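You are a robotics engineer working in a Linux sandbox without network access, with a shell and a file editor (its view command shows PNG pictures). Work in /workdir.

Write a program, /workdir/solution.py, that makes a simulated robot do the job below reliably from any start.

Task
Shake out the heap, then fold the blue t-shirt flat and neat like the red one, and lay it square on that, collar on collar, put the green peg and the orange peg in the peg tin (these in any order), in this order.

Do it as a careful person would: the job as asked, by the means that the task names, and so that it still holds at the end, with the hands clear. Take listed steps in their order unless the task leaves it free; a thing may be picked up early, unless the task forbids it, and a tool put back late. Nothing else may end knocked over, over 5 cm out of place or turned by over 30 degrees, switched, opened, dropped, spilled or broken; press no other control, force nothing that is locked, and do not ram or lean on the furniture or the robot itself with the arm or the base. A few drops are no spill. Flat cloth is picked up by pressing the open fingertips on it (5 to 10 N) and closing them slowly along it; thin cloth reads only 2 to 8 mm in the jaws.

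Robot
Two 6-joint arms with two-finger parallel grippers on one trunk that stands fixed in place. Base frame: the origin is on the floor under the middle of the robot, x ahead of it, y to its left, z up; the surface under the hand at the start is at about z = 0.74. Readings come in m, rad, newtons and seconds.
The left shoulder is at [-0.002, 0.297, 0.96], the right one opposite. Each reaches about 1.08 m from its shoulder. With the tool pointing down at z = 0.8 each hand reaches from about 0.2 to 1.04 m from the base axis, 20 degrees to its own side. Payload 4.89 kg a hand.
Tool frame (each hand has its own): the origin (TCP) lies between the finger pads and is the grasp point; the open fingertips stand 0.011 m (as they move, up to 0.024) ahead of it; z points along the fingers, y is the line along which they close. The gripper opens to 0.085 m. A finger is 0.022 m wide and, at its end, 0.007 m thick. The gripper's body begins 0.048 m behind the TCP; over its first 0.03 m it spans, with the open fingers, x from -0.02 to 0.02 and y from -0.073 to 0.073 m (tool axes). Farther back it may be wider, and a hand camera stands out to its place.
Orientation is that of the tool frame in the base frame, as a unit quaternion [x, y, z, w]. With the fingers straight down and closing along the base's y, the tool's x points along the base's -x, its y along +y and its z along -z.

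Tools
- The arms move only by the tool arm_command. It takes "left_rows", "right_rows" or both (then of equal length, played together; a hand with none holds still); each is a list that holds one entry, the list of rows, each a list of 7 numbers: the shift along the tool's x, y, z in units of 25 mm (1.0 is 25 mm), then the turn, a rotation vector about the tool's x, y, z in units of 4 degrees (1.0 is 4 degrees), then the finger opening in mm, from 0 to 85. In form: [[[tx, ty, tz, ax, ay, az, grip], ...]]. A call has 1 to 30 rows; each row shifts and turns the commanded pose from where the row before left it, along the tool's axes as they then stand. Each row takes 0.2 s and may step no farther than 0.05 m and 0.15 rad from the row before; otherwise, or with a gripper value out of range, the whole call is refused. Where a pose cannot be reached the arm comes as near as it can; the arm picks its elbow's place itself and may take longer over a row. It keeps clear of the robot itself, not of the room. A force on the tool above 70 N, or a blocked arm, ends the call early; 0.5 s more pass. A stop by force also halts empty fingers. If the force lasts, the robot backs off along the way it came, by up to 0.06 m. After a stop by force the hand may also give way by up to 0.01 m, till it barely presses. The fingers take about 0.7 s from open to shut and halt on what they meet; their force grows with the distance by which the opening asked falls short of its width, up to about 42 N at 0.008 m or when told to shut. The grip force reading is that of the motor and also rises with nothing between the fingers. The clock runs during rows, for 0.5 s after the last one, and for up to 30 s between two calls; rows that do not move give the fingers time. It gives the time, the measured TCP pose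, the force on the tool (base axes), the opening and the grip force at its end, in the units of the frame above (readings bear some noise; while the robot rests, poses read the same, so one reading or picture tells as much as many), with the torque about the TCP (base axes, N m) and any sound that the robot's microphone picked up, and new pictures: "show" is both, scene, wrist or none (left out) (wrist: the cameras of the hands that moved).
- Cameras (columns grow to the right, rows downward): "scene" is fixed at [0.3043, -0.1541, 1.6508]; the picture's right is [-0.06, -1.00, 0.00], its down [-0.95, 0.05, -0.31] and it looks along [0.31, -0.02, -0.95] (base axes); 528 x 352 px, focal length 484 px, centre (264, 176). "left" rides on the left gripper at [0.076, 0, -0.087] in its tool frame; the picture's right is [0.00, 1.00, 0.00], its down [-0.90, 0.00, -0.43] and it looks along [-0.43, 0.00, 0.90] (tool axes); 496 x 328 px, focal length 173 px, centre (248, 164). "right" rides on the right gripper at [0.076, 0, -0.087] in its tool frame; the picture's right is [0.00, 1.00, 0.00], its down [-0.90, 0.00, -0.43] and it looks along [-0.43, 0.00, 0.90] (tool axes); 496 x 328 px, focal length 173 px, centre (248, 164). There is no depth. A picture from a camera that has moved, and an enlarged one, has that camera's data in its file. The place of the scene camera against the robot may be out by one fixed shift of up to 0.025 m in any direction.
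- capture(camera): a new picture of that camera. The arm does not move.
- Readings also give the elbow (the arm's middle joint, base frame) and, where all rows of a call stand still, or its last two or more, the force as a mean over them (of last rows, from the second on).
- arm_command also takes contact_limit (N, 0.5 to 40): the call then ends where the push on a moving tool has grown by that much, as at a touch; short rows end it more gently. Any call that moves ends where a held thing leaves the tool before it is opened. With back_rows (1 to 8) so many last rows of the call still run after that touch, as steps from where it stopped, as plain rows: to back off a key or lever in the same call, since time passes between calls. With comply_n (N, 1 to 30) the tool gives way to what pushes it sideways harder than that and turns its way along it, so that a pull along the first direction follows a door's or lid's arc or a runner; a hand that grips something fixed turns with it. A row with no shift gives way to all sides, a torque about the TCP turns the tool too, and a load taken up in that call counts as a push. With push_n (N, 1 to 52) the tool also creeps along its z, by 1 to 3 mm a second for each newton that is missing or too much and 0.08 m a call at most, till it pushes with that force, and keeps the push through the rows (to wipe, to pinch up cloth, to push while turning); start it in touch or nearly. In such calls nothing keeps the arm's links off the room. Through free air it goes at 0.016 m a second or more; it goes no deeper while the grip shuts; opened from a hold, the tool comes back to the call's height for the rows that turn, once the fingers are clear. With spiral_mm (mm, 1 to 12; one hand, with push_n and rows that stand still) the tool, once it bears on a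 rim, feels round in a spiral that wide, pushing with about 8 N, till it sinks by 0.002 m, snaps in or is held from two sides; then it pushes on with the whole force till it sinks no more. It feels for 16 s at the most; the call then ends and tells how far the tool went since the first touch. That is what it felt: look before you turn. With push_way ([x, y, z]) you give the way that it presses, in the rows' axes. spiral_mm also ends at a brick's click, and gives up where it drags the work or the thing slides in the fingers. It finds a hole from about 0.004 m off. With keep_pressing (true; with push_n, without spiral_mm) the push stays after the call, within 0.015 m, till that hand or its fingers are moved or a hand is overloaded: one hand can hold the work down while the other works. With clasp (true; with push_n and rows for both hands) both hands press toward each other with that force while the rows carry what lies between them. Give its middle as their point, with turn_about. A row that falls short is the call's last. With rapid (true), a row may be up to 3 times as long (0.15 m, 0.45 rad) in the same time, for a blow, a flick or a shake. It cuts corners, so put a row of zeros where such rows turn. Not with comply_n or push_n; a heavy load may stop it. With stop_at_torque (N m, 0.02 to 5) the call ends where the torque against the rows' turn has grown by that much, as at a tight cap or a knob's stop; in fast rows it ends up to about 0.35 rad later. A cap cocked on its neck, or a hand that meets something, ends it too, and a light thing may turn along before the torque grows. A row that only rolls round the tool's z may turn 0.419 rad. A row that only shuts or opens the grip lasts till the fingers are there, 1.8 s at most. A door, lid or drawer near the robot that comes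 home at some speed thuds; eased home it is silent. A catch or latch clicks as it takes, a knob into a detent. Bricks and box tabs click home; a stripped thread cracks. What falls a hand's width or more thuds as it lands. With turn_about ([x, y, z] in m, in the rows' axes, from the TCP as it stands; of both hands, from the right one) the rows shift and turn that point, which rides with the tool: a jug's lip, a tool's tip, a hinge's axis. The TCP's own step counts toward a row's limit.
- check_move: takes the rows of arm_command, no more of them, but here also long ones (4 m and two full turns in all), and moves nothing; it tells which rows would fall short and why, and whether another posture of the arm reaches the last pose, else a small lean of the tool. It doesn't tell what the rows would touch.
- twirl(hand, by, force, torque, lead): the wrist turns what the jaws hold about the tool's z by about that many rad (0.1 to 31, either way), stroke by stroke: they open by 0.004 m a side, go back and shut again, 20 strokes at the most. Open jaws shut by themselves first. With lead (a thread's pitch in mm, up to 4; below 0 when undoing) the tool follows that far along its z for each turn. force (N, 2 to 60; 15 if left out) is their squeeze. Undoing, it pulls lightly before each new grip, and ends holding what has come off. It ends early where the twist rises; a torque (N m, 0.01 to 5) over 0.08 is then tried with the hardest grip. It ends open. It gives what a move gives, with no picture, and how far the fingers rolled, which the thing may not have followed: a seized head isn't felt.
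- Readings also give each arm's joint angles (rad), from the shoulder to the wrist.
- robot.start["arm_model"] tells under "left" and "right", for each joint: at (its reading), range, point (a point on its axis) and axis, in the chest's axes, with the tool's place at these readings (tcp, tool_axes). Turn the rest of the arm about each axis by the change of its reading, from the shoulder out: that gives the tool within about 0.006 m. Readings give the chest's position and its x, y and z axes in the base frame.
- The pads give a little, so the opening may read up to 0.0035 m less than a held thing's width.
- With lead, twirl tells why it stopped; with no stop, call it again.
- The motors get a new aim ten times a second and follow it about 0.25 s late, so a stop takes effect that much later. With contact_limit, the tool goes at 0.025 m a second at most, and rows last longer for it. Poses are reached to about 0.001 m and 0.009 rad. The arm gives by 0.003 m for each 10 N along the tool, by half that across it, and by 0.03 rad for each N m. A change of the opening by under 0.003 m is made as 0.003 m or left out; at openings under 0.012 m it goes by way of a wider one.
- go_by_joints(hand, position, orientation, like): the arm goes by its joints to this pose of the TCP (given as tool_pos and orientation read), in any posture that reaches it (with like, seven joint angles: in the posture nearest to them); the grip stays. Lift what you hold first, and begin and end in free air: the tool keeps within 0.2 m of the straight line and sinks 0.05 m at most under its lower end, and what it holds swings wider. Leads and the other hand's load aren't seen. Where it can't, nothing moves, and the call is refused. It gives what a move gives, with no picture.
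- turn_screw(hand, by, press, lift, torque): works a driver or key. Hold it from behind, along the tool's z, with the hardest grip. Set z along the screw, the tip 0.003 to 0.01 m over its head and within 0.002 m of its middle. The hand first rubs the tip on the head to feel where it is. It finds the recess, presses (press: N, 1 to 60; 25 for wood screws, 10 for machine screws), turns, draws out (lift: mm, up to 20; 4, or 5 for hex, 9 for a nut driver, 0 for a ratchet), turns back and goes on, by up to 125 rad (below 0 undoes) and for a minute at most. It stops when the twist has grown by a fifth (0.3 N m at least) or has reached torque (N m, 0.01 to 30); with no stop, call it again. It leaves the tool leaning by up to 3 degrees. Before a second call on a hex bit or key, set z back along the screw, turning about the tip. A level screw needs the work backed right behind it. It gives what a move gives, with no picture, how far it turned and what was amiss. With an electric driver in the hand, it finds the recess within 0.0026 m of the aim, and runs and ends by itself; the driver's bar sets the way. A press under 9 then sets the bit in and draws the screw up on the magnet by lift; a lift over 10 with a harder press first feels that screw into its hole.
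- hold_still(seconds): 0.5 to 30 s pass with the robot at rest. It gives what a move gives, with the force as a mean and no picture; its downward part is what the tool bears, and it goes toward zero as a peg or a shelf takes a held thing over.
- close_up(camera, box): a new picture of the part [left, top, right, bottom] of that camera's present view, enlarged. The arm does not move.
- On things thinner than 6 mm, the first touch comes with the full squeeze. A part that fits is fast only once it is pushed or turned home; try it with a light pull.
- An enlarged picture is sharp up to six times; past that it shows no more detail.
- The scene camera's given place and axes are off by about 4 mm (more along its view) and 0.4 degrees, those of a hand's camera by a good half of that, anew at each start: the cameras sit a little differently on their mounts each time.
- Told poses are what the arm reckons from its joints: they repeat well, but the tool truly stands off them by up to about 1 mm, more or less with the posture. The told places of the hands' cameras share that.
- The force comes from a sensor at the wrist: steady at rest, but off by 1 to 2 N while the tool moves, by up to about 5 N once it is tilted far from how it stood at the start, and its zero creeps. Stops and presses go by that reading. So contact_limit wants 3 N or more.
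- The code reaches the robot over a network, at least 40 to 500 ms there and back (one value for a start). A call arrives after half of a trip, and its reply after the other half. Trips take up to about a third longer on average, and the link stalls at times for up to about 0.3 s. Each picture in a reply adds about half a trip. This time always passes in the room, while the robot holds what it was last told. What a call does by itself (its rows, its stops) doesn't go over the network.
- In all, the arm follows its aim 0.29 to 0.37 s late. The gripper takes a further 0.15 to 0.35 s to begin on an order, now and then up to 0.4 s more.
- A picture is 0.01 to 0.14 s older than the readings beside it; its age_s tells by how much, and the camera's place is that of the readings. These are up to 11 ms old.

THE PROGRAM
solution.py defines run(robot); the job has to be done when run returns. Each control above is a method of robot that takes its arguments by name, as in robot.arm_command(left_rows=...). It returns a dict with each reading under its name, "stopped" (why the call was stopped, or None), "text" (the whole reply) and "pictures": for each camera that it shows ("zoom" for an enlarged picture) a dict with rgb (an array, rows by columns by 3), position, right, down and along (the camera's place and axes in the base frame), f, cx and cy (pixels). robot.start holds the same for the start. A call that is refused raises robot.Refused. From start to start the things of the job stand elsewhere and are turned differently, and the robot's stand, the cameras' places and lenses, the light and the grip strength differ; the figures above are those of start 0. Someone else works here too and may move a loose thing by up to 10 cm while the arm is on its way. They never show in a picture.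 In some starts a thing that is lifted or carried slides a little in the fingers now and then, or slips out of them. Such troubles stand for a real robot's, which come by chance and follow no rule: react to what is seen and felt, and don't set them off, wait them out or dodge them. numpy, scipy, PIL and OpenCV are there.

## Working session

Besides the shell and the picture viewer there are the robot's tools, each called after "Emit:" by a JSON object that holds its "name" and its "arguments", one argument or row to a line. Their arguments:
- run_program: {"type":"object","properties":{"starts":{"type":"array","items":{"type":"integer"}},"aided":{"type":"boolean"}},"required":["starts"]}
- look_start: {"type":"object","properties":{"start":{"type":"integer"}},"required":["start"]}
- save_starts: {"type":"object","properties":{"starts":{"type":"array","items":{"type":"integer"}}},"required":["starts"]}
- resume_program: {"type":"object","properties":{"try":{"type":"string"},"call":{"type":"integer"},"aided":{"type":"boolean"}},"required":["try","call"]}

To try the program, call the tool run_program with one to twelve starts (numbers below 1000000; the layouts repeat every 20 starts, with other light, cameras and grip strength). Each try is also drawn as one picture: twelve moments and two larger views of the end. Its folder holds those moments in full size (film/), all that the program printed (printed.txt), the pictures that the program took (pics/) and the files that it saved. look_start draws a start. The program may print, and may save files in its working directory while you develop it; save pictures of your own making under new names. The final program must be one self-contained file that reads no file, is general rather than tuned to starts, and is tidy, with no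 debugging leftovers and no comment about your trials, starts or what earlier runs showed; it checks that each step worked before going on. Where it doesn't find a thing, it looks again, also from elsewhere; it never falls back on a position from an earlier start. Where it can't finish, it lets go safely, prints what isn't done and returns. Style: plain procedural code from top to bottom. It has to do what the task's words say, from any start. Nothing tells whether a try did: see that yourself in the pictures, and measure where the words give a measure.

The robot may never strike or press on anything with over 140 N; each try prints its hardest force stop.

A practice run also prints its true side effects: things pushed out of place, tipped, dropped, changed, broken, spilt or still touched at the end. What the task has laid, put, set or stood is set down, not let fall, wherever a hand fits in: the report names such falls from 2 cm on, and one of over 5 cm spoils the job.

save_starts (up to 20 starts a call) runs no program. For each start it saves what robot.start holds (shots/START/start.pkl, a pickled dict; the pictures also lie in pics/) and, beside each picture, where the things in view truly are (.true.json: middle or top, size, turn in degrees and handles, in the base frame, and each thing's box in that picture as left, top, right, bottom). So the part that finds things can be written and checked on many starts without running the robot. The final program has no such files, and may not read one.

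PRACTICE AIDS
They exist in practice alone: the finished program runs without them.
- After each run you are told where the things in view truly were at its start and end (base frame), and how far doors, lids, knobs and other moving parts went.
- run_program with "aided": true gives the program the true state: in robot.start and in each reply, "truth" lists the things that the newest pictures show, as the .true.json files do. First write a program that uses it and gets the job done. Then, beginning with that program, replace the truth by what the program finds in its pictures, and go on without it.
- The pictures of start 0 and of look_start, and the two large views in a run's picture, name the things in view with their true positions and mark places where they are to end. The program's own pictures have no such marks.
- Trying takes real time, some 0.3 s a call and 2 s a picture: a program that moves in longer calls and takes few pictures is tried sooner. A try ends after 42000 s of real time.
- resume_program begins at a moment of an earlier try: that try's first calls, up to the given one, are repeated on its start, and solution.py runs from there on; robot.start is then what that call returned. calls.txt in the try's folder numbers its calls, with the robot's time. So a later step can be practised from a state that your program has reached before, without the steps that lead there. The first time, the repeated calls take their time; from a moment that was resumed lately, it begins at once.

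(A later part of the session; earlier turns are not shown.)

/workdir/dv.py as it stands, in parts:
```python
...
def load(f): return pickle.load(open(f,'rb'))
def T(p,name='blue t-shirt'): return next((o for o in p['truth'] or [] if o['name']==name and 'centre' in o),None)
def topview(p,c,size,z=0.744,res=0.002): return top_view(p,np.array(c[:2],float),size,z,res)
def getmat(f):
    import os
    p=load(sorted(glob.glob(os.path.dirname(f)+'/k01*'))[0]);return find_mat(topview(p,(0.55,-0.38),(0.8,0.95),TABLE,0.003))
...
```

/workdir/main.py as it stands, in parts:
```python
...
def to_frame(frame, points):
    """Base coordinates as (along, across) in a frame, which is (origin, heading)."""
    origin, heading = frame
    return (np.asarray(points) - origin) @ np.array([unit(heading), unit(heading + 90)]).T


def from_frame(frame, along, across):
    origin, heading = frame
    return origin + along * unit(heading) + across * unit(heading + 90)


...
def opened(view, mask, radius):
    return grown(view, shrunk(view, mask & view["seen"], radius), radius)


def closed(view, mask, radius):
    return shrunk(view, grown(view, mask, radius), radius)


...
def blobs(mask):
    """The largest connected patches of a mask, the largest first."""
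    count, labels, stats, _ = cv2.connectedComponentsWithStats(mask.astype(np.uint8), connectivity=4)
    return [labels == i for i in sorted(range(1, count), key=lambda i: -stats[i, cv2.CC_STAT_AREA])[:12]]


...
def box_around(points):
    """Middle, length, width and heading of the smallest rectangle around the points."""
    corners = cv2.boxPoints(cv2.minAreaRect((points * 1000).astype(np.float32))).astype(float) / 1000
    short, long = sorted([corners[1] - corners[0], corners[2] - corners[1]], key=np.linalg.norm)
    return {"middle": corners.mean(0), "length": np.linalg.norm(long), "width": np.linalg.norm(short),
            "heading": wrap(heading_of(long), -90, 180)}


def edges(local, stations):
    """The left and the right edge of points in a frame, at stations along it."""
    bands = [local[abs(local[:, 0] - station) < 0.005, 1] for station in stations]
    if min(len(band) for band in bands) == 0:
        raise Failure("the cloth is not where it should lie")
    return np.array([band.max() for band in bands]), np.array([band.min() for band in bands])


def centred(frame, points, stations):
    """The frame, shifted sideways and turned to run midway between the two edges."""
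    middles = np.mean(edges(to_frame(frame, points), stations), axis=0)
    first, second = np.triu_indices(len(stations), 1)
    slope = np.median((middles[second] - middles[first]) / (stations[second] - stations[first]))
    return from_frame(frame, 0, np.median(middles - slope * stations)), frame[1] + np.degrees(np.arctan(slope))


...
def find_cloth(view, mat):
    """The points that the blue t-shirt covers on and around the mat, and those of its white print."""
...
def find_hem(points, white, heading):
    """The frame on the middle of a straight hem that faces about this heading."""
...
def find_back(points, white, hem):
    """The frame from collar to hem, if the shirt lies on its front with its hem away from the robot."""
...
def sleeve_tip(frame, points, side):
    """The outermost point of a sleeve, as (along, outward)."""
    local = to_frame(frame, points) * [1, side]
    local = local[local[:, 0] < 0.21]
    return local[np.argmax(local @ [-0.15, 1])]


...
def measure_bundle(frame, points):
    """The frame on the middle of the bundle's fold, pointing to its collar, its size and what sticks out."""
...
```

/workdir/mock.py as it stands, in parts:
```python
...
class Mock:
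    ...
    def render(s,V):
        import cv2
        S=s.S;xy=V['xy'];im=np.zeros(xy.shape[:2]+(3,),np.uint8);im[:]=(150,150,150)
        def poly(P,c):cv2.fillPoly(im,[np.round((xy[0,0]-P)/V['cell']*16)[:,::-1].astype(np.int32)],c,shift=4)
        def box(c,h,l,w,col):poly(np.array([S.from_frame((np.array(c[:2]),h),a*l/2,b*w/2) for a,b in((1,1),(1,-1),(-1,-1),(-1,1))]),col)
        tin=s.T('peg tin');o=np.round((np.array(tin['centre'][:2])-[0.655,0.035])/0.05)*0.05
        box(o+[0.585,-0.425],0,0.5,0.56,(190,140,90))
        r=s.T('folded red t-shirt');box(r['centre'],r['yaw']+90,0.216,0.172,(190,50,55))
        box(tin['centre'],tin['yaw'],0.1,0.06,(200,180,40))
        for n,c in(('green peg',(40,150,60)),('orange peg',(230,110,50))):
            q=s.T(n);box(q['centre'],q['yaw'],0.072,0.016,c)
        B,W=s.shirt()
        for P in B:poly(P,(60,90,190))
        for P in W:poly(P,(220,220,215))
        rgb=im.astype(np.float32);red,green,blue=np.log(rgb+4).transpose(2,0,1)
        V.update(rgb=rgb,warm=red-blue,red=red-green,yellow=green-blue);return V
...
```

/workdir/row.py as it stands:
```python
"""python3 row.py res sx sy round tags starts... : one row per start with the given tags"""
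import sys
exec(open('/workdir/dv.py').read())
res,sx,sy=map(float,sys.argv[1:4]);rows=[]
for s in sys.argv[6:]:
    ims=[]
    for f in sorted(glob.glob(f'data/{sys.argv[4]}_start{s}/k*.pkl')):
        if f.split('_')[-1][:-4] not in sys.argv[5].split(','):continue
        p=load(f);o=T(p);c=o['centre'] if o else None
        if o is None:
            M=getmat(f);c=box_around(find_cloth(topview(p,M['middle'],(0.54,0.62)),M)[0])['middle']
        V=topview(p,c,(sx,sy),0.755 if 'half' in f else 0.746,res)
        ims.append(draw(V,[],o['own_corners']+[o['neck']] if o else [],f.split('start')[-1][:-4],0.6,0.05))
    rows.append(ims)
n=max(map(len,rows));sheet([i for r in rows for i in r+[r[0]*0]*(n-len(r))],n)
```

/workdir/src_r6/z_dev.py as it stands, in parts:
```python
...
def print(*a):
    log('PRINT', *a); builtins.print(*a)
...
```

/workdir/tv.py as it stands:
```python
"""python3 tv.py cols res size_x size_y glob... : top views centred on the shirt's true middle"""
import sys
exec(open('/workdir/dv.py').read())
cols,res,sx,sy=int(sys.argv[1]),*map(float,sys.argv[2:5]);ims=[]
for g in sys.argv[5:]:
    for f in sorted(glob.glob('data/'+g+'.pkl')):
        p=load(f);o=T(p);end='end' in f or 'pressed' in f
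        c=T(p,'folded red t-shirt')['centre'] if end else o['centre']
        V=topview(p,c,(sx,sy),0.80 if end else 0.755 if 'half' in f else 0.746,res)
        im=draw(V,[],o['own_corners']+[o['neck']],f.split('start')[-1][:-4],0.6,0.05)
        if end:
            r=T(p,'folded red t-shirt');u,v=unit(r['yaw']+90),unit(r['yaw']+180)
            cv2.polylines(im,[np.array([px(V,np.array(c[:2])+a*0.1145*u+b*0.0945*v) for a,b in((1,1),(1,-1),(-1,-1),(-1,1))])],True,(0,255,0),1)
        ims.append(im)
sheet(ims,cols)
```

View /workdir/v/b.png

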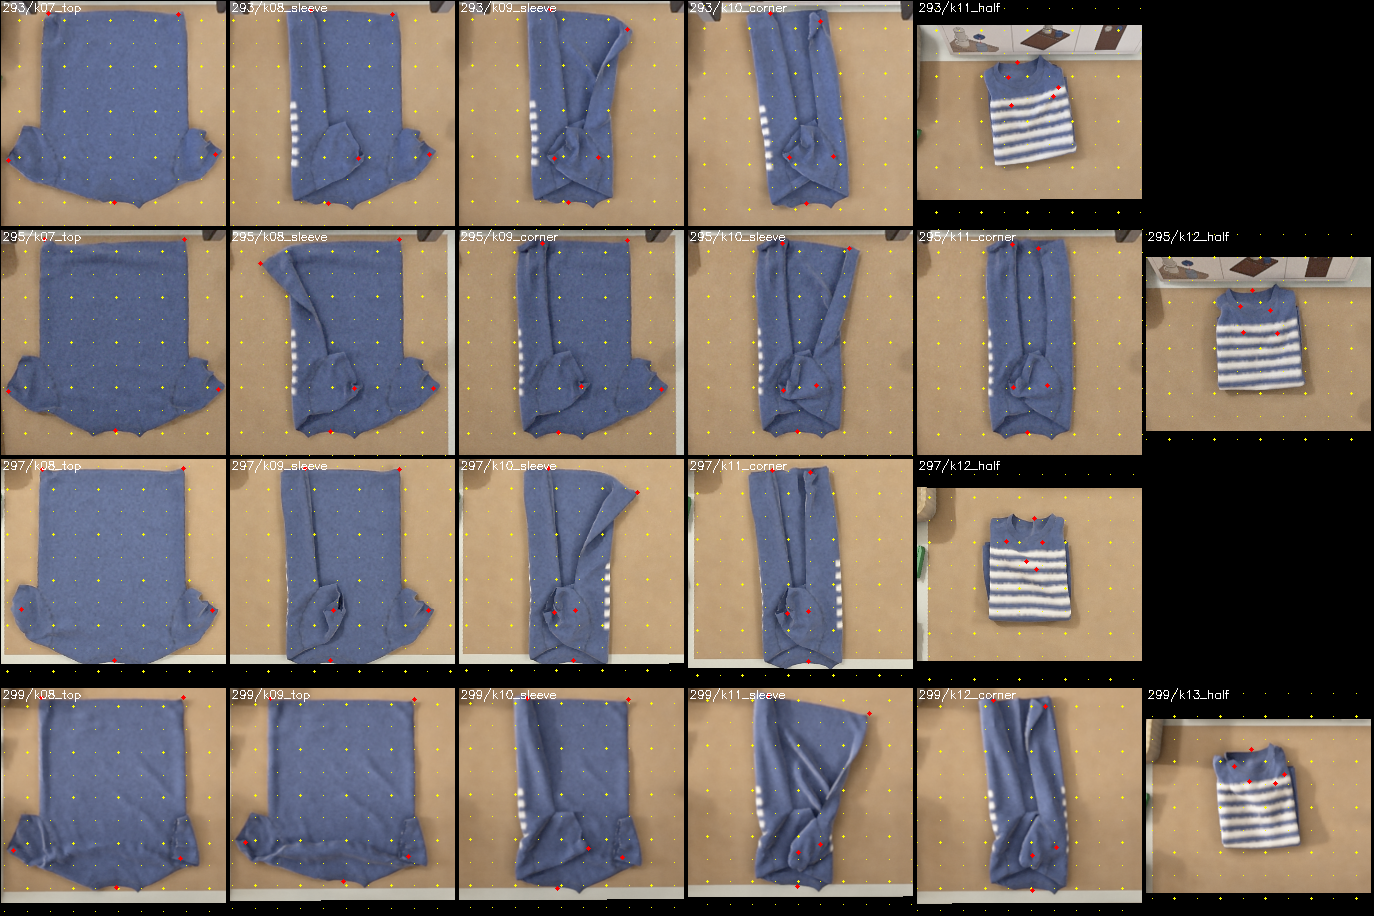

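View /workdir/v/a.png

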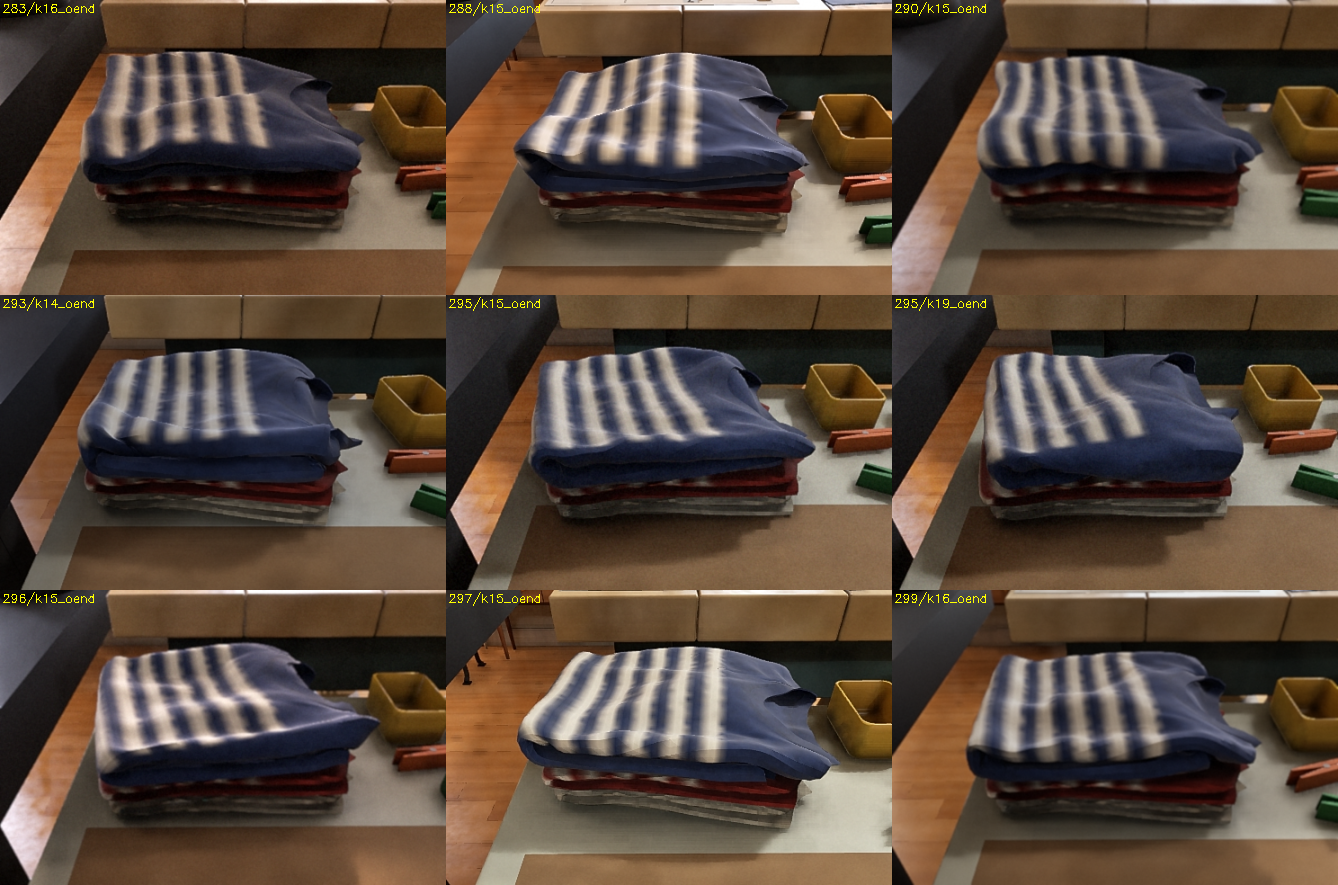

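```bash
cd /workdir; cat > meas.py <<'E'
"""python3 meas.py round: sizes (mm) of strip, bundle and the stacked shirt"""
import sys
exec(open('/workdir/dv.py').read())
mm=lambda a:np.round(np.array(a)*1000).astype(int)
for d in sorted(glob.glob(f'data/{sys.argv[1]}_start*')):
    fs=sorted(glob.glob(d+'/k*.pkl'));tag=lambda f:f.split('_')[-1][:-4];M=getmat(fs[0])
    for i,f in enumerate(fs):
        p=load(f);o=T(p)
        if tag(f) in('corner','sleeve','look') and i+1<len(fs) and tag(fs[i+1])=='half':
            P,W=find_cloth(topview(p,M['middle'],(0.54,0.62)),M);b=box_around(P);F=(b['middle'],b['heading']);F=(from_frame(F,to_frame(F,P)[:,0].min(),0),F[1]);F=centred(F,P,np.arange(0.05,0.39,0.01))
            l,r=edges(to_frame(F,P),[0.04,0.1,0.2,0.3,0.4]);print(d[-3:],'strip  w',mm(l-r),'neck',mm(to_frame(F,o['neck'][:2])) if o else '','len',mm(to_frame(F,P)[:,0].max()),'hd',round(F[1]))
        if tag(f)=='half':
            V=topview(p,o['centre'] if o else M['middle'],(0.38,0.36) if o else (0.5,0.5),0.758,0.0015);P,W=find_cloth(V,M);b=measure_bundle((P.mean(0),0),P);F=b['frame']
            l,r=edges(to_frame(F,P),[0.03,0.08,0.13,0.18]);print(d[-3:],'bundle w',mm(l-r),'neck',mm(to_frame(F,o['neck'][:2])) if o else '','len',mm(b['length']),'exc',mm(b['excess']),'askew',round(b['askew']),'top',o and o['top_z'])
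        if tag(f)=='end' and o and o['centre'][2]>0.78:
            r=T(p,'folded red t-shirt');F=(np.array(r['centre'][:2]),r['yaw']+90);V=topview(p,r['centre'],(0.33,0.33),0.797,0.001)
            P,W=find_cloth(V,{**M,'low':F[0]-0.15,'high':F[0]+0.15});bl=opened(V,closed(V,V['warm']<M['warm']-0.85,0.012),0.003);P=V['xy'][blobs(bl)[0]]
            L=to_frame(F,P);l,rr=edges(L,[-0.07,-0.02,0.03,0.07]);C=to_frame(F,np.array(o['corners'])[:,:2])
            print(d[-3:],'END    l',mm(l),'r',mm(rr),'neck',mm(to_frame(F,o['neck'][:2])),'x',mm([C[:,0].min(),C[:,0].max()]),'y',mm([C[:,1].min(),C[:,1].max()]),'top',o['top_z'],'lowest corner',min(c[2] for c in o['own_corners']+o['corners']))
E
python3 meas.py 011; python3 meas.py 010
```

```text
283 strip  w [179 186 188 185 176] neck [15 14] len 450 hd 9
283 bundle w [189 187 189 182] neck [215  12] len 227 exc 2 askew 0 top 0.779
283 END    l [ 95 107 121 118] r [-91 -91 -92 -90] neck [95 26] x [-114   93] y [-92 122] top 0.818 lowest corner 0.778
286 strip  w [180 187 184 188 184] neck [18  0] len 452 hd 7
286 bundle w [188 188 188 189] neck [216   0] len 224 exc 2 askew 4 top 0.783
288 strip  w [168 171 177 180 186] neck [12 -3] len 443 hd 3
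288 bundle w [177 180 179 177] neck [211   6] len 224 exc 11 askew 1 top 0.782
288 END    l [86 90 95 96] r [-85 -92 -98 -96] neck [92 -8] x [-110   94] y [-95  90] top 0.822 lowest corner 0.789
290 strip  w [160 171 174 177 174] neck [16 10] len 443 hd 4
290 bundle w [171 173 172 168] neck [219   0] len 227 exc 1 askew -2 top 0.774
290 END    l [ 89 100 112 115] r [-83 -86 -87 -87] neck [97  5] x [-107   97] y [-80 121] top 0.816 lowest corner 0.757
293 strip  w [176 182 184 182 178] neck [17 12] len 448 hd 7
293 bundle w [181 180 177 171] neck [219   9] len 228 exc 2 askew -3 top 0.785
293 END    l [82 85 88 96] r [-97 -99 -97 -98] neck [101   7] x [-108   93] y [-90  95] top 0.818 lowest corner 0.79
295 strip  w [176 186 186 186 180] neck [17 10] len 442 hd 1
295 bundle w [189 186 186 180] neck [218  12] len 228 exc 6 askew 0 top 0.783
295 END    l [ 90  97 102 104] r [-99 -99 -99 -97] neck [91 14] x [-114   93] y [-98 102] top 0.815 lowest corner 0.788
295 END    l [ 97 111 121 114] r [-100 -101 -103 -107] neck [96 25] x [-102   84] y [-103  131] top 0.819 lowest corner 0.778
296 strip  w [180 184 182 182 174] neck [14  4] len 438 hd 1
296 bundle w [183 182 179 171] neck [216  11] len 223 exc 2 askew 1 top 0.776
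296 END    l [ 83  90 106 105] r [-86 -87 -88 -87] neck [92 26] x [-109  108] y [-94 107] top 0.816 lowest corner 0.79
297 strip  w [176 177 177 181 183] neck [19 -5] len 446 hd 4
297 bundle w [179 186 191 173] neck [225 -18] len 236 exc 2 askew 4 top 0.789
297 END    l [ 95 102 104 106] r [-90 -91 -90 -91] neck [107  -9] x [-113  107] y [-86 100] top 0.816 lowest corner 0.786
299 strip  w [173 173 171 169 163] neck [11  4] len 443 hd 5
299 bundle w [172 175 175 161] neck [216   6] len 225 exc 5 askew 0 top 0.783
299 END    l [ 85  90 106 115] r [-83 -81 -77 -73] neck [96 11] x [-110  102] y [-88 114] top 0.817 lowest corner 0.787Traceback (most recent call last):
  File "/workdir/meas.py", line 10, in <module>
    P,W=find_cloth(topview(p,M['middle'],(0.54,0.62)),M);b=box_around(P);F=(b['middle'],b['heading']);F=(from_frame(F,to_frame(F,P)[:,0].min(),0),F[1]);F=centred(F,P,np.arange(0.05,0.39,0.01))
                                                                                                                                                          ~~~~~~~^^^^^^^^^^^^^^^^^^^^^^^^^^^^^^^
  File "<string>", line 309, in centred
  File "<string>", line 303, in edges
Failure: the cloth is not where it should lie
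```

```bash
cd /workdir; grep -n "^def \|OPT *=\|VAR *=" runs/009_start240/solution.py | tr '\n' ' ' | cut -c1-2500; echo; grep -n -A45 "^def stack" runs/009_start240/solution.py | cut -c1-190 | head -70; grep -A14 "^VAR" runs/009_start240/solution.py | cut -c1-250
```

```text
9:def ismock(): return type(S['robot']).__name__=='Mock' 10:def print(*a): 15:def init(robot): 18:def truth(name='blue t-shirt'): 22:def merge(T): 26:def pos(h): return np.array(S['r'][h+'_tool_pos'],float) 27:def rot(h): return Rot.from_quat(S['r'][h+'_orientation']) 28:def unit(a): return np.array([np.cos(np.radians(a)),np.sin(np.radians(a))]) 29:def azim(v): return np.degrees(np.arctan2(v[1],v[0])) 30:def rz(a): return Rot.from_euler('z',a,degrees=True) 31:def lean(tilt,towards): return Rot.from_rotvec(np.radians(tilt)*np.r_[unit(towards-90),0]) 32:def down(yaw=0,tilt=0,towards=0): return lean(tilt,towards)*rz(yaw)*Rot.from_quat([0,1,0,0]) 33:def tip(g): 36:def excess(h,p,R): 41:def reach(h,p,R,level=False): 52:def note(r,tag='',hs=BASE): 59:def torows(h,poses): 65:def play(paths,tag='',**kw): 78:def angles(R): 82:def turned(w): return Rot.from_rotvec([w[0],w[1],0])*down(np.degrees(w[2])) 83:def legs(goals,step=0.045,turn=0.115): 104:def move(goals,step=0.045,**kw): return play(legs(goals,step),**kw) 105:def go(h,p=None,R=None,g=None,step=0.045,**kw): return move({h:[(p,R,g)]},step,**kw) 106:def wig(h,gs,p=None): 109:def project(pic,P): 112:def photo(h,c,size,z=TABLE,tag='',other=None,height=None): 125:def keep(pic,tag): 130:def slot(name='',n=99): 134:def topview(pic,c,size,z=TABLE+0.004,res=0.002): 142:def disc(V,r): 145:def opened(V,m,r): return cv2.morphologyEx(m.astype(np.uint8),cv2.MORPH_OPEN,disc(V,r))>0 146:def closed(V,m,r): return cv2.morphologyEx(m.astype(np.uint8),cv2.MORPH_CLOSE,disc(V,r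),borderType=cv2.BORDER_CONSTANT,borderValue=0)>0 147:def blobs(m): 150:def filled(m): 153:def outline(V,m): 156:def inside(V,lo,hi): return (V['XY']>=lo).all(-1)&(V['XY']<=hi).all(-1) 157:def find_mat(V): 166:def cloth(V,mat): 172:def heap_ends(V,m): 175:def tips(h): return pos(h)+rot(h).apply([0,0,tip(S['grip'][h])]) 176:def pinch(T,g=36,thick=0.003,high=0.07,still=None,tag=''): 189:def release(A,g=30,**kw): 191:def shake(times=2): 193:def arc(T,height=0.7,turn=25,zend=0.012,pre=None,**kw): 204:def oblique(h,c,size,tag): 210:def look(M,tag,c=None,size=(0.52,0.62),obl=False): 218:def corners(expect): 221:def frame(C): 224:VAR={-1:[('T','S1','h','h',0.080,0,'x','C1'), 236:def run(robot): 

VAR={-1:[('T','S1','h','h',0.080,0,'x','C1'),
         ('O','S1','h','h',0.085,1,'x','C2'),
         ('T','S1','s','s',0.080,1,'y','C3'),
         ('O','S2','s','h',0.085,1,'x','C4'),
         ('T','S2','h','h',0.075,0,'y','C2'),
         ('T','S0','h','s',0.090,0,'x','C3'),
         ('O','S1','h','s',0.080,0,'y','C1'),
         ('T','S1','h','h',0.090,1,'x','C4')],
      1:[('T','S1','h','h',0.080,1,'x','C2'),
         ('O','S0','h','h',0.080,0,'x','C1'),
         ('T','S2','s','h',0.085,0,'y','C4'),
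         ('T','S0','h','h',0.085,1,'x','C3')]}
def run(robot):
    init(robot)
    o=truth();c=np.array(o['centre']);sg=int(np.sign(o['own_corners'][2][1]-c[1]))
```

```bash
cd /workdir; grep -n -B1 -A34 "C1\|'C" runs/009_start240/solution.py | sed -n '/^2[5-9][0-9]\|^3/p' | grep -n -i -A28 "st=='C\|stack\|C2" | cut -c1-230 | tail -45; for s in 240 245 246 247 249 252 253 255 256 257 258 259; do echo -n "$s $(grep -o "'C[1-4]'" data/009_start$s/log.txt | head -1) "; done
```

```text
22:338:    d=0.056;tilt={'C1':0,'C2':22,'C3':38,'C4':38}[carry]
23-339:    hands={'right':(0,0)} if carry=='C3' else {'left':(d,-22),'right':(-d,8)}
24-340-    ori=lambda h,a,t:lean(t,a)*down(a+90,abs(hands[h][1]),a+90*np.sign(hands[h][1]))
25-341:    if carry=='C1':
26-342-        pinch({h:(F+0.032*u+hands[h][0]*v,ori(h,a,0)) for h in hands},44,0.014);inset=0.03
27-343-    else:
28-344-        g=60 if tilt<30 else 70;G={};K={}
29-345-        def pose(h,low,g):
30-346-            R=reach(h,np.r_[low,0.78],ori(h,a,tilt));yv=R.apply([0,1,0]);yv=yv*np.sign(yv[2])
31-347-            z=TABLE+0.0015+0.007*yv[2]+0.011*abs(R.apply([1,0,0])[2])
32-348-            return (np.r_[low,z]+yv*g/2000-R.apply([0,0,tip(g)]),R,g)
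33-349-        for h in hands:
34-350-            q=F+hands[h][0]*v;p,R,_=pose(h,q-0.012*u,g);G[h]=[(p+[0,0,0.08],R,g),(p+[0,0,0.01],R),(p,R)]
35-351-            K[h]=[pose(h,q+(-0.012+0.03*(1-x/g))*u,max(x,12))[:2]+(x,) for x in np.linspace(g,0,9)[1:]]
36-352-            K[h]+=[(K[h][-1][0]+[0,0,0.001*i],R,0) for i in(1,2,3,4)]
37-353-        move(G,tag='approach');play(K,'scoop',show='wrist');keep(S['r']['pictures']['right'],'scoop');inset=0.02
38-354-    ru=unit(ra);rv=unit(ra+90);zt=0.782
39-355-    def path(ws):return {h:[(np.r_[p+hands[h][0]*(v if b==a else rv),z],ori(h,b,t)) for p,z,b,t in ws] for h in hands}
40-356-    move(path([(F+0.10*u,0.90,a,tilt/2),(F+0.15*u,zt+0.25,a,0)]),tag='lift',show='both');keep(S['r']['pictures']['right'],'hang');print('   ',truth())
41-357:    if carry=='C3':go('left',(0.55,0.42,1.1),down(0))
42-358-    near=red-ru*ln/2
43-359-    move(path([(near+(ln+0.012)*ru,zt+ln+0.035,ra,0),(near+(ln+0.002)*ru,zt+ln-0.02,ra,0),(near+(inset+0.035)*ru,zt+0.065,ra,tilt),(near+(inset-0.006*(tilt>0))*ru,zt+0.036,ra,tilt)]),0.035,tag='place',show='both');keep(S['r
44-360:    if carry=='C1':release({'left':(0,0,0.07),'right':(0,0,0.07)})
45-361-    else:
46-362-        P={}
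47-363-        for h in hands:
48-364-            R=rot(h);yv=R.apply([0,1,0]);yv=yv*np.sign(yv[2]);p=pos(h)
49-365-            P[h]=[(p+[0,0,yv[2]*0.016*i/5],R,48) for i in range(1,6)];p=P[h][-1][0]
50-366-            P[h]+=[(p+np.r_[-k*ru,z],R,48) for k,z in((0.012,0.003),(0.025,0.012),(0.035,0.04),(0.035,0.08))]
240 'C4' 245 'C3' 246 'C2' 247 'C3' 249 'C4' 252 'C1' 253 'C4' 255 'C2' 256 'C3' 257 'C2' 258 'C1' 259 'C1' 
```

```bash
cd /workdir; grep -n -A14 "fold_in_half/pinch" data/011_start291/log.txt | cut -c1-420 | head -34; grep -h "fold_in_half/pinch\|fold_in_half/turn_over" data/011_start2{83,88,90,93,95,96,97,99}/log.txt | grep -v "o=36\|o=35" | cut -c1-160; python3 row.py 0.003 0.56 0.62 011 corner,letgo,unfolded,lay1,hem,top 291 >/dev/null; python3 tv.py 7 0.003 0.56 0.6 '011_start291/k1[2-9]*[rodp1m]' '011_start291/k2*[odp1m]' '011_start291/k3[0-1]*[odp1m]'
```

```text
89:65 fold_in_half/pinch t=222.9 l:[ 0.326 -0.209  0.752] F[-1  0  0] o=36.4 r:[ 0.318 -0.344  0.75 ] F[0 0 0] o=36.0  
90:66 fold_in_half/pinch t=232.3 l:[ 0.326 -0.213  0.747] F[0 1 7] o=6.8 r:[ 0.318 -0.344  0.745] F[2 0 6] o=2.4  
91-67 fold_in_half t=233.8 l:[ 0.311 -0.212  0.784] F[-1  0  0] o=0.0 r:[ 0.302 -0.343  0.783] F[1 0 0] o=2.0  stopped in row 3 (left hand): the held thing left the tool; the commanded pose is now the measured one
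92-    TEXT time_s: 233.8 | left_tool_pos: [0.3107, -0.2043, 0.8065] | left_orientation: [-0.693, 0.7, -0.122, -0.122] | left_ft_force: [-1.4, 0.3, -0.5] | left_moment: [-0.04, -0.18, 0.06] | left_opening: 0.0 | left_gripper_force: 12.5 | left_joint angles: [0.911, 0.599, 0.0, 1.862, 2.735, 1.36, 2.499] | left_elbow: [0.2009, 0.227, 1.3109] | right_tool_pos: [0.3054, -0.3441, 0.8063] | right_orientation: [-0.697, 0.7
93-PRINT While folding the t-shirt, a move was stopped: stopped in row 3 (left hand): the held thing left the tool; the commanded pose is now the measured one.
94-68 let_go t=235.6 l:[ 0.404 -0.213  0.8  ] F[-2  0  0] o=0.0 r:[ 0.397 -0.344  0.801] F[1 0 1] o=2.0  
95-69 let_go t=238.4 l:[ 0.404 -0.214  0.752] F[-1  0  0] o=0.0 r:[ 0.396 -0.344  0.752] F[0 0 2] o=2.0  
96-70 let_go/release t=241.4 l:[ 0.404 -0.213  0.832] F[-2  0 -1] o=36.0 r:[ 0.395 -0.344  0.832] F[1 0 0] o=36.0  
97-71 unfold/look t=245.2 l:[0.5   0.176 1.02 ] F[-1  0 -1] o=36.0 r:[ 0.545 -0.323  1.132] F[ 1 -1 -1] o=85.2  
98-    seen letgo top 0.78 open 0.46
99-73 hang_by_top/pinch t=250.0 l:[ 0.312 -0.237  0.75 ] F[-1  0  0] o=36.0 r:[ 0.297 -0.344  0.751] F[1 0 1] o=36.4  
100-74 hang_by_top/pinch t=263.2 l:[ 0.313 -0.24   0.748] F[ 0 -1  8] o=7.6 r:[ 0.297 -0.343  0.745] F[ 3 -1  6] o=0.0  
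101-75 pinch/release t=267.1 l:[ 0.312 -0.24   0.814] F[-2 -1 -1] o=36.0 r:[ 0.295 -0.342  0.813] F[1 1 0] o=36.0  
102-76 hang_by_top/pinch t=268.8 l:[ 0.317 -0.237  0.75 ] F[-1  0  0] o=36.0 r:[ 0.306 -0.346  0.749] F[1 0 1] o=36.0  
103-77 hang_by_top/pinch t=278.4 l:[ 0.318 -0.24   0.748] F[0 1 7] o=7.2 r:[ 0.306 -0.346  0.746] F[2 1 8] o=2.4  
104-78 unfold/hang_by_top t=282.8 l:[ 0.68  -0.225  1.25 ] F[-1 -1 -2] o=4.4 r:[ 0.679 -0.335  1.252] F[0 0 0] o=2.4  
64 fold_in_half/pinch t=215.6 l:[ 0.309 -0.253  0.747] F[1 1 6] o=1.6 r:[ 0.335 -0.382  0.744] F[1 0 6] o=2.1  
66 fold_in_half/turn_over t=221.0 l:[ 0.696 -0.191  0.759] F[0 0 1] o=1.6 r:[ 0.716 -0.327  0.759] F[0 0 1] o=2.1  
60 fold_in_half/pinch t=186.8 l:[ 0.324 -0.325  0.748] F[0 0 8] o=2.7 r:[ 0.32  -0.445  0.745] F[0 0 7] o=1.5  
62 fold_in_half/turn_over t=192.1 l:[ 0.71 -0.3   0.76] F[-1  0  2] o=2.4 r:[ 0.716 -0.426  0.759] F[1 0 0] o=1.5  
58 fold_in_half/pinch t=175.3 l:[ 0.308 -0.197  0.748] F[2 1 7] o=1.6 r:[ 0.321 -0.313  0.744] F[2 1 7] o=1.9  
60 fold_in_half/turn_over t=180.7 l:[ 0.699 -0.164  0.761] F[1 0 2] o=1.6 r:[ 0.709 -0.285  0.761] F[0 0 0] o=1.9  
52 fold_in_half/pinch t=180.8 l:[ 0.329 -0.369  0.746] F[1 0 8] o=8.3 r:[ 0.336 -0.497  0.744] F[1 0 6] o=4.5  
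54 fold_in_half/turn_over t=186.8 l:[ 0.688 -0.323  0.76 ] F[ 0 -1  0] o=4.5 r:[ 0.704 -0.458  0.762] F[-1  1  2] o=4.0  
58 fold_in_half/pinch t=181.1 l:[ 0.317 -0.338  0.747] F[1 1 7] o=2.0 r:[ 0.318 -0.473  0.745] F[2 1 6] o=3.6  
60 fold_in_half/turn_over t=186.2 l:[ 0.703 -0.324  0.759] F[0 0 2] o=2.0 r:[ 0.707 -0.463  0.759] F[0 0 0] o=3.6  
58 fold_in_half/pinch t=206.7 l:[ 0.326 -0.295  0.747] F[1 0 9] o=3.2 r:[ 0.328 -0.426  0.745] F[1 0 7] o=3.5  
60 fold_in_half/turn_over t=212.1 l:[ 0.701 -0.283  0.761] F[ 0 -1  1] o=3.2 r:[ 0.704 -0.421  0.76 ] F[1 0 2] o=3.2  
60 fold_in_half/pinch t=208.1 l:[ 0.338 -0.368  0.746] F[2 2 6] o=0.0 r:[ 0.336 -0.499  0.744] F[0 2 9] o=1.5  
63 fold_in_half/pinch t=223.0 l:[ 0.346 -0.369  0.746] F[2 2 7] o=6.5 r:[ 0.342 -0.5    0.744] F[0 1 6] o=4.9  
65 fold_in_half/turn_over t=228.8 l:[ 0.718 -0.339  0.762] F[0 1 1] o=5.7 r:[ 0.728 -0.473  0.759] F[0 1 0] o=2.3  
66 fold_in_half/pinch t=232.6 l:[ 0.324 -0.332  0.746] F[2 0 7] o=3.6 r:[ 0.317 -0.466  0.745] F[0 1 7] o=5.6  
68 fold_in_half/turn_over t=237.9 l:[ 0.693 -0.292  0.76 ] F[ 0 -1  0] o=3.2 r:[ 0.707 -0.429  0.76 ] F[0 0 0] o=5.2  
```

View /workdir/v/a.png

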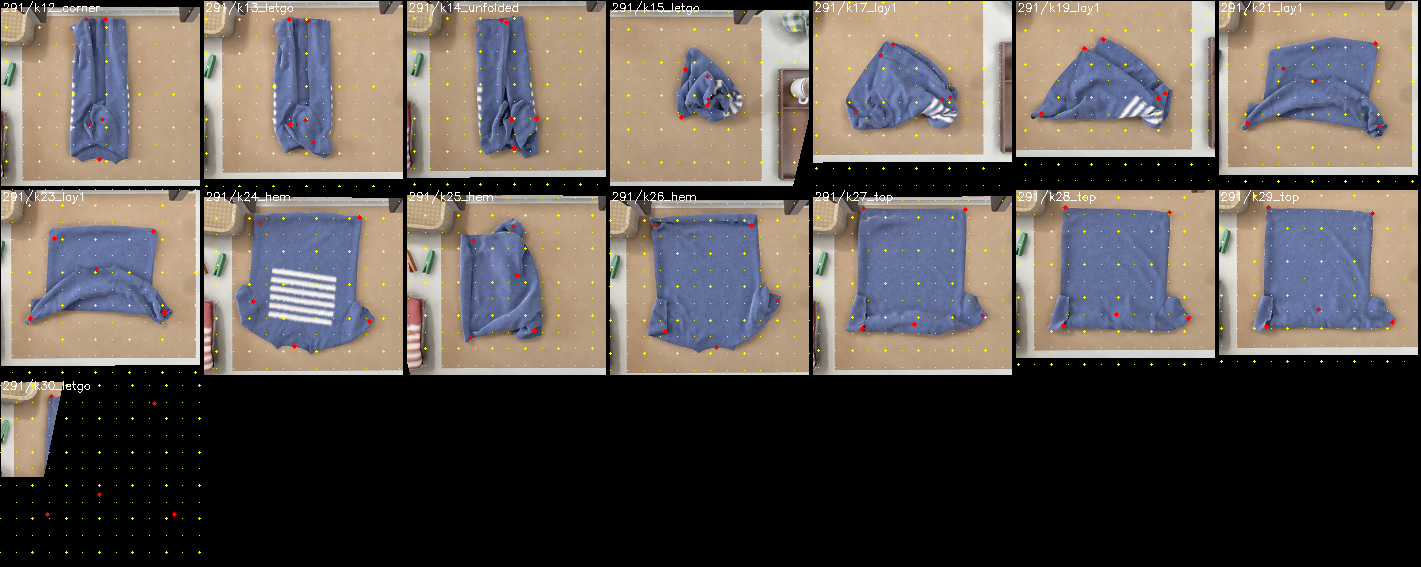

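```bash
cd /workdir; python3 row.py 0.0042 0.56 0.6 011 letgo,unfolded,lay1,hem,top 281 286 289; python3 - <<'E'
import cv2,numpy as np
a=cv2.imread('/workdir/v/a.png');print(a.shape);w=a.shape[1];n=w//145
h=(n+1)//2*145;b=np.zeros((a.shape[0],h,3),np.uint8);b[:,:w-h]=a[:,h:]
r=a.shape[0]//3
cv2.imwrite('/workdir/v/a.png',cv2.resize(np.vstack([x[i*r:(i+1)*r] for i in range(3) for x in(a[:,:h],b)][:5]),None,fx=1.25,fy=1.25))
E
grep -B3 -A3 "passed its limit" data/011_start281/log.txt | cut -c1-260 | head -12
```

```text
(405, 2320, 3)
     find_back -> None
     front_is_up -> False
108 hang_by_hem/pinch t=369.1 l:[ 0.315 -0.238  0.748] F[ 1 -2 -1] o=36.4 r:[ 0.389 -0.475  0.746] F[-1  0  0] o=36.0  
109 hang_by_hem/pinch t=374.6 l:[ 0.316 -0.24   0.744] F[ 2 -1  2] o=6.8 r:[ 0.389 -0.474  0.742] F[-1  0  0] o=2.8  stopped in row 9 (right hand): the force on the tool passed its limit at 70 N (the readings are from after the stop); the commanded pose is now
    TEXT time_s: 374.6 | left_tool_pos: [0.3142, -0.2345, 0.7669] | left_orientation: [0.799, -0.587, 0.104, 0.077] | left_ft_force: [1.6, -1.1, 1.8] | left_mean force: [1.93, -0.9, 6.4] | left_moment: [0.18, 0.25, -0.02] | left_opening: 0.0068 | left_gripper_
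PRINT While spreading the t-shirt, a move was stopped: stopped in row 9 (right hand): the force on the tool passed its limit at 70 N (the readings are from after the stop); the commanded pose is now the measured one.
110 let_go/release t=377.7 l:[ 0.317 -0.24   0.824] F[ 1 -1  0] o=36.8 r:[ 0.389 -0.475  0.822] F[-1  0 -1] o=36.0  
111 look t=381.8 l:[0.5   0.172 1.02 ] F[ 0 -1  0] o=36.8 r:[ 0.543 -0.328  1.133] F[-1  0 -1] o=84.8  
    seen letgo top 0.768 open 0.71
```

View /workdir/v/a.png

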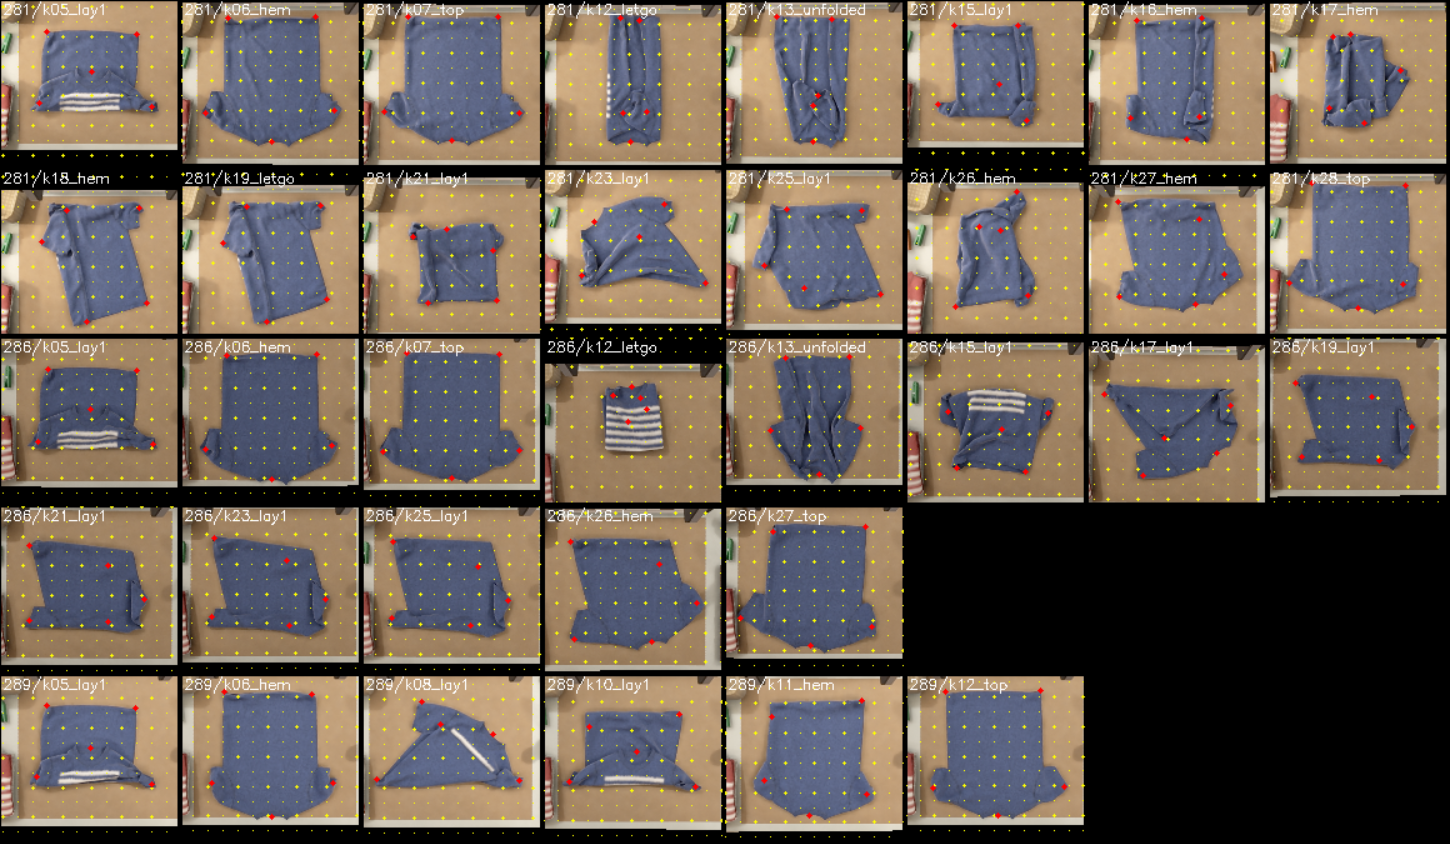

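```bash
cd /workdir; for s in 293 296 299; do grep -B5 -A8 "PRINT While moving" data/011_start$s/log.txt | grep -v "seen\|find_tin\|let_go" | cut -c1-170; echo; done; grep -h "lift_peg_into" data/011_start2{83,88,90}/log.txt | cut -c1-120 | head -8
```

```text
     find_peg -> {'middle': ([ 0.552, -0.057]), 'length': (0.071), 'width': (0.016), 'heading': (2.390), 'in_tin': False}
94 lift_peg_into t=287.9 r:[ 0.552 -0.057  0.788] F[0 0 0] o=33.6  
95 lift_peg_into t=290.4 r:[ 0.553 -0.057  0.748] F[-1  0  0] o=33.6  
96 lift_peg_into t=293.0 r:[ 0.553 -0.057  0.748] F[-1  0  0] o=12.8  
PRINT While moving the orange peg, the fingers missed the peg.
98 look t=298.3 l:[0.571 0.45  1.02 ] F[1 0 0] o=36.0 r:[ 0.625 -0.037  0.932] F[-1  0  0] o=85.1  
100 look t=300.2 l:[0.57 0.45 1.02] F[1 0 0] o=36.0 r:[ 0.626 -0.038  0.929] F[0 0 0] o=85.1  
     find_peg -> {'middle': ([ 0.563, -0.125]), 'length': (0.071), 'width': (0.019), 'heading': (-8.708), 'in_tin': False}
102 lift_peg_into t=303.2 r:[ 0.564 -0.125  0.789] F[-1  0  0] o=33.6  

     find_peg -> {'middle': ([ 0.558, -0.071]), 'length': (0.072), 'width': (0.016), 'heading': (90.933), 'in_tin': False}
85 lift_peg_into t=283.8 r:[ 0.558 -0.072  0.788] F[0 0 0] o=33.9  
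86 lift_peg_into t=286.4 r:[ 0.558 -0.07   0.748] F[0 0 0] o=33.9  
87 lift_peg_into t=289.2 r:[ 0.559 -0.071  0.748] F[0 0 0] o=12.8  
PRINT While moving the green peg, the fingers missed the peg.
89 look t=296.4 l:[0.567 0.45  1.02 ] F[ 0  0 -1] o=35.5 r:[0.623 0.016 0.932] F[0 0 0] o=85.1  
91 look t=298.5 l:[0.567 0.45  1.02 ] F[ 0  0 -1] o=35.5 r:[0.623 0.015 0.93 ] F[0 0 0] o=85.1  
     find_peg -> {'middle': ([ 0.503, -0.109]), 'length': (0.074), 'width': (0.018), 'heading': (91.684), 'in_tin': False}
93 lift_peg_into t=303.9 r:[ 0.503 -0.109  0.788] F[0 0 0] o=33.9  

     find_peg -> {'middle': ([ 0.589, -0.059]), 'length': (0.070), 'width': (0.016), 'heading': (21.538), 'in_tin': False}
108 lift_peg_into t=326.1 r:[ 0.589 -0.059  0.788] F[ 0 -1  1] o=33.5  
109 lift_peg_into t=328.4 r:[ 0.588 -0.059  0.748] F[ 0 -1  0] o=33.5  
110 lift_peg_into t=330.7 r:[ 0.588 -0.059  0.748] F[ 0 -1 -1] o=12.3  
PRINT While moving the orange peg, the fingers missed the peg.
112 look t=335.3 l:[0.618 0.449 1.02 ] F[0 0 0] o=36.0 r:[ 0.673 -0.026  0.931] F[-1  0  0] o=85.2  
114 look t=336.5 l:[0.618 0.451 1.02 ] F[0 0 0] o=36.0 r:[ 0.674 -0.026  0.929] F[ 0  0 -1] o=85.2  
     find_peg -> {'middle': ([ 0.636, -0.076]), 'length': (0.071), 'width': (0.017), 'heading': (22.019), 'in_tin': False}
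116 lift_peg_into t=338.6 r:[ 0.636 -0.077  0.788] F[0 0 0] o=33.5  

91 lift_peg_into t=285.7 r:[0.57  0.002 0.788] F[0 0 1] o=34.0  
92 lift_peg_into t=288.2 r:[0.571 0.001 0.748] F[0 0 0] o=34.0  
93 lift_peg_into t=291.1 r:[0.571 0.001 0.748] F[0 0 1] o=15.2  
94 lift_peg_into t=295.6 r:[0.565 0.136 0.795] F[0 0 1] o=15.2  
95 lift_peg_into t=298.0 r:[0.564 0.135 0.755] F[0 1 1] o=15.2  
96 lift_peg_into t=300.3 r:[0.564 0.135 0.755] F[0 1 1] o=22.1  
97 lift_peg_into t=301.9 r:[0.564 0.136 0.825] F[0 1 1] o=22.1  
106 lift_peg_into t=313.5 r:[0.556 0.047 0.788] F[0 0 0] o=34.5  
```

```bash
cd /workdir; cat > /tmp/p.py <<'E'
exec(open('/workdir/dv.py').read())
mm=lambda a:np.round(np.array(a)*1000).astype(int)
for d in sorted(glob.glob('data/011*')):
    fs=sorted(glob.glob(d+'/k*.pkl'));tg=[f.split('_')[-1][:-4] for f in fs];M=getmat(fs[0])
    if 'sleeve' not in tg:continue
    i=tg.index('sleeve')-1;cl=lambda f:find_cloth(topview(load(f),M['middle'],(0.54,0.62),0.745),M)
    P,W=cl(fs[i]);F=find_back(P,W,find_hem(P,W,0));st=[0.05,0.12,0.22,0.32,0.4]
    print(d[-3:],'tips',mm(sleeve_tip(F,P,1)),mm(sleeve_tip(F,P,-1)),'neck',mm(to_frame(F,T(load(fs[i]))['neck'][:2])),'body',mm(edges(to_frame(F,P),[0.3])).ravel())
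    for f,t in zip(fs[i+1:],tg[i+1:]):
        if t not in('sleeve','corner'):break
        P,W=cl(f);l,r=edges(to_frame(F,P),st);o=T(load(f));print('   ',t,mm(l),mm(r),'neck',mm(to_frame(F,o['neck'][:2])),'tip',mm(to_frame(F,np.array(o['own_corners'])[2:,:2])[:,1]))
E
python3 /tmp/p.py
```

```text
281 tips [114 239] [110 239] neck [16  6] body [ 164 -162]
    sleeve [ 87  87  86 100 133] [-175 -237 -162 -160 -161] neck [15  7] tip [-220  -45]
    corner [91 89 86 82 73] [-171 -237 -162 -162 -163] neck [19 12] tip [-219  -46]
    sleeve [83 83 80 80 73] [ -99 -101 -102 -128 -155] neck [19  4] tip [ 30 -53]
    corner [83 83 80 78 73] [ -99 -103 -104 -102 -101] neck [19  4] tip [ 27 -54]
283 tips [100 243] [ 59 188] neck [13  4] body [ 164 -162]
    sleeve [ 84  84  88 110 130] [-184 -174 -160 -158 -160] neck [6 3] tip [-126  -60]
    corner [84 86 88 90 88] [-186 -176 -160 -159 -158] neck [6 4] tip [-126  -58]
    sleeve [78 80 84 88 88] [-102  -96 -108 -125 -152] neck [ 6 -5] tip [-41 -62]
    corner [ 66  72  86 101 112] [-114 -112 -104  -87  -72] neck [ 21 -19] tip [-50 -71]
286 tips [111 248] [107 236] neck [15  3] body [ 165 -161]
    sleeve [102  97  98 101 100] [-178 -233 -158 -159 -160] neck [12  5] tip [-223  -51]
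    sleeve [100  95  96  99  98] [ -84  -85  -82 -107 -124] neck [12  3] tip [ 47 -52]
    corner [ 86  89 100 113 122] [-96 -93 -86 -75 -64] neck [ 29 -12] tip [ 35 -62]
288 tips [104 219] [127 223] neck [13 -1] body [ 161 -157]
    sleeve [ 87  89  89  92 106] [-175 -221 -157 -158 -158] neck [ 4 -2] tip [-202  -15]
    sleeve [ 87  89  91  92 102] [ -81  -83  -81 -132  -94] neck [ 4 -2] tip [ 27 -13]
    corner [ 81  85  91  98 114] [-89 -89 -87 -82 -74] neck [ 15 -11] tip [ 19 -18]
290 tips [111 234] [105 240] neck [15  1] body [ 162 -161]
    sleeve [ 78  82  84  91 121] [-172 -236 -159 -159 -159] neck [12  4] tip [-225  -46]
    corner [78 82 86 87 85] [-170 -236 -159 -159 -159] neck [13  4] tip [-225  -49]
    sleeve [72 76 82 85 85] [ -92  -94  -89 -139 -113] neck [11 -2] tip [ 28 -47]
    corner [68 74 81 87 91] [-94 -98 -93 -89 -83] neck [16 -7] tip [ 24 -52]
291 tips [134 220] [114 222] neck [13  2] body [ 165 -162]
    sleeve [99 88 79 98 96] [-169 -222 -159 -160 -161] neck [7 5] tip [-204   -5]
    corner [97 92 87 78 77] [-171 -222 -159 -160 -163] neck [12  9] tip [-203    1]
    sleeve [93 88 83 74 75] [ -87  -88  -89 -122 -136] neck [11  5] tip [32 -3]
    corner [91 88 81 76 83] [-87 -90 -89 -86 -84] neck [13  2] tip [31 -8]
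293 tips [110 243] [121 233] neck [13  5] body [ 163 -159]
    sleeve [88 85 88 89 93] [-164 -233 -158 -157 -156] neck [11  5] tip [-218  -63]
    sleeve [84 83 86 89 91] [ -96  -95  -94 -109 -133] neck [10  2] tip [ 33 -64]
    corner [ 74  77  90 101 111] [-104 -103  -94  -83  -67] neck [ 25 -11] tip [ 25 -72]
295 tips [104 241] [106 241] neck [14  1] body [ 165 -163]
    sleeve [ 83  85  86 101 134] [-183 -237 -160 -161 -160] neck [11  1] tip [-227  -53]
    corner [83 87 88 91 86] [-183 -237 -160 -161 -162] neck [11  1] tip [-227  -52]
    sleeve [83 87 86 91 84] [ -95  -99  -96 -121 -140] neck [11  1] tip [ 31 -41]
    corner [83 87 86 89 86] [ -97 -101 -100  -99  -92] neck [12  1] tip [ 31 -43]
296 tips [ 93 233] [121 234] neck [ 13 -11] body [ 161 -161]
    sleeve [ 82  84  85  95 111] [-172 -234 -161 -159 -155] neck [  8 -11] tip [-222  -55]
    corner [84 86 85 91 87] [-170 -234 -161 -159 -157] neck [14 -3] tip [-222  -53]
    sleeve [84 86 85 89 87] [ -96  -96  -95 -113 -131] neck [14 -4] tip [ 26 -50]
    corner [80 84 85 91 91] [-100 -100  -97  -91  -83] neck [20 -9] tip [ 21 -55]
297 tips [116 225] [110 231] neck [ 6 -2] body [ 163 -161]
    sleeve [ 96  91  94  99 104] [-194 -229 -160 -161 -160] neck [ 5 -3] tip [-219  -11]
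    sleeve [ 96  91  94  97 102] [ -82  -83  -86 -107 -110] neck [ 5 -3] tip [37 -8]
    corner [ 90  89  96 105 116] [-86 -87 -84 -77 -66] neck [ 14 -11] tip [ 33 -12]
299 tips [100 238] [ 47 186] neck [9 0] body [ 163 -159]
    sleeve [95 79 88 90 93] [-184 -173 -158 -158 -157] neck [-7  3] tip [-142  -67]
    sleeve [91 77 86 88 87] [ -82  -85 -114 -158  -33] neck [-10  -3] tip [ -6 -57]
    corner [ 87  75  88  96 105] [-88 -89 -82 -72 -59] neck [-4 -8] tip [ -9 -63]
```

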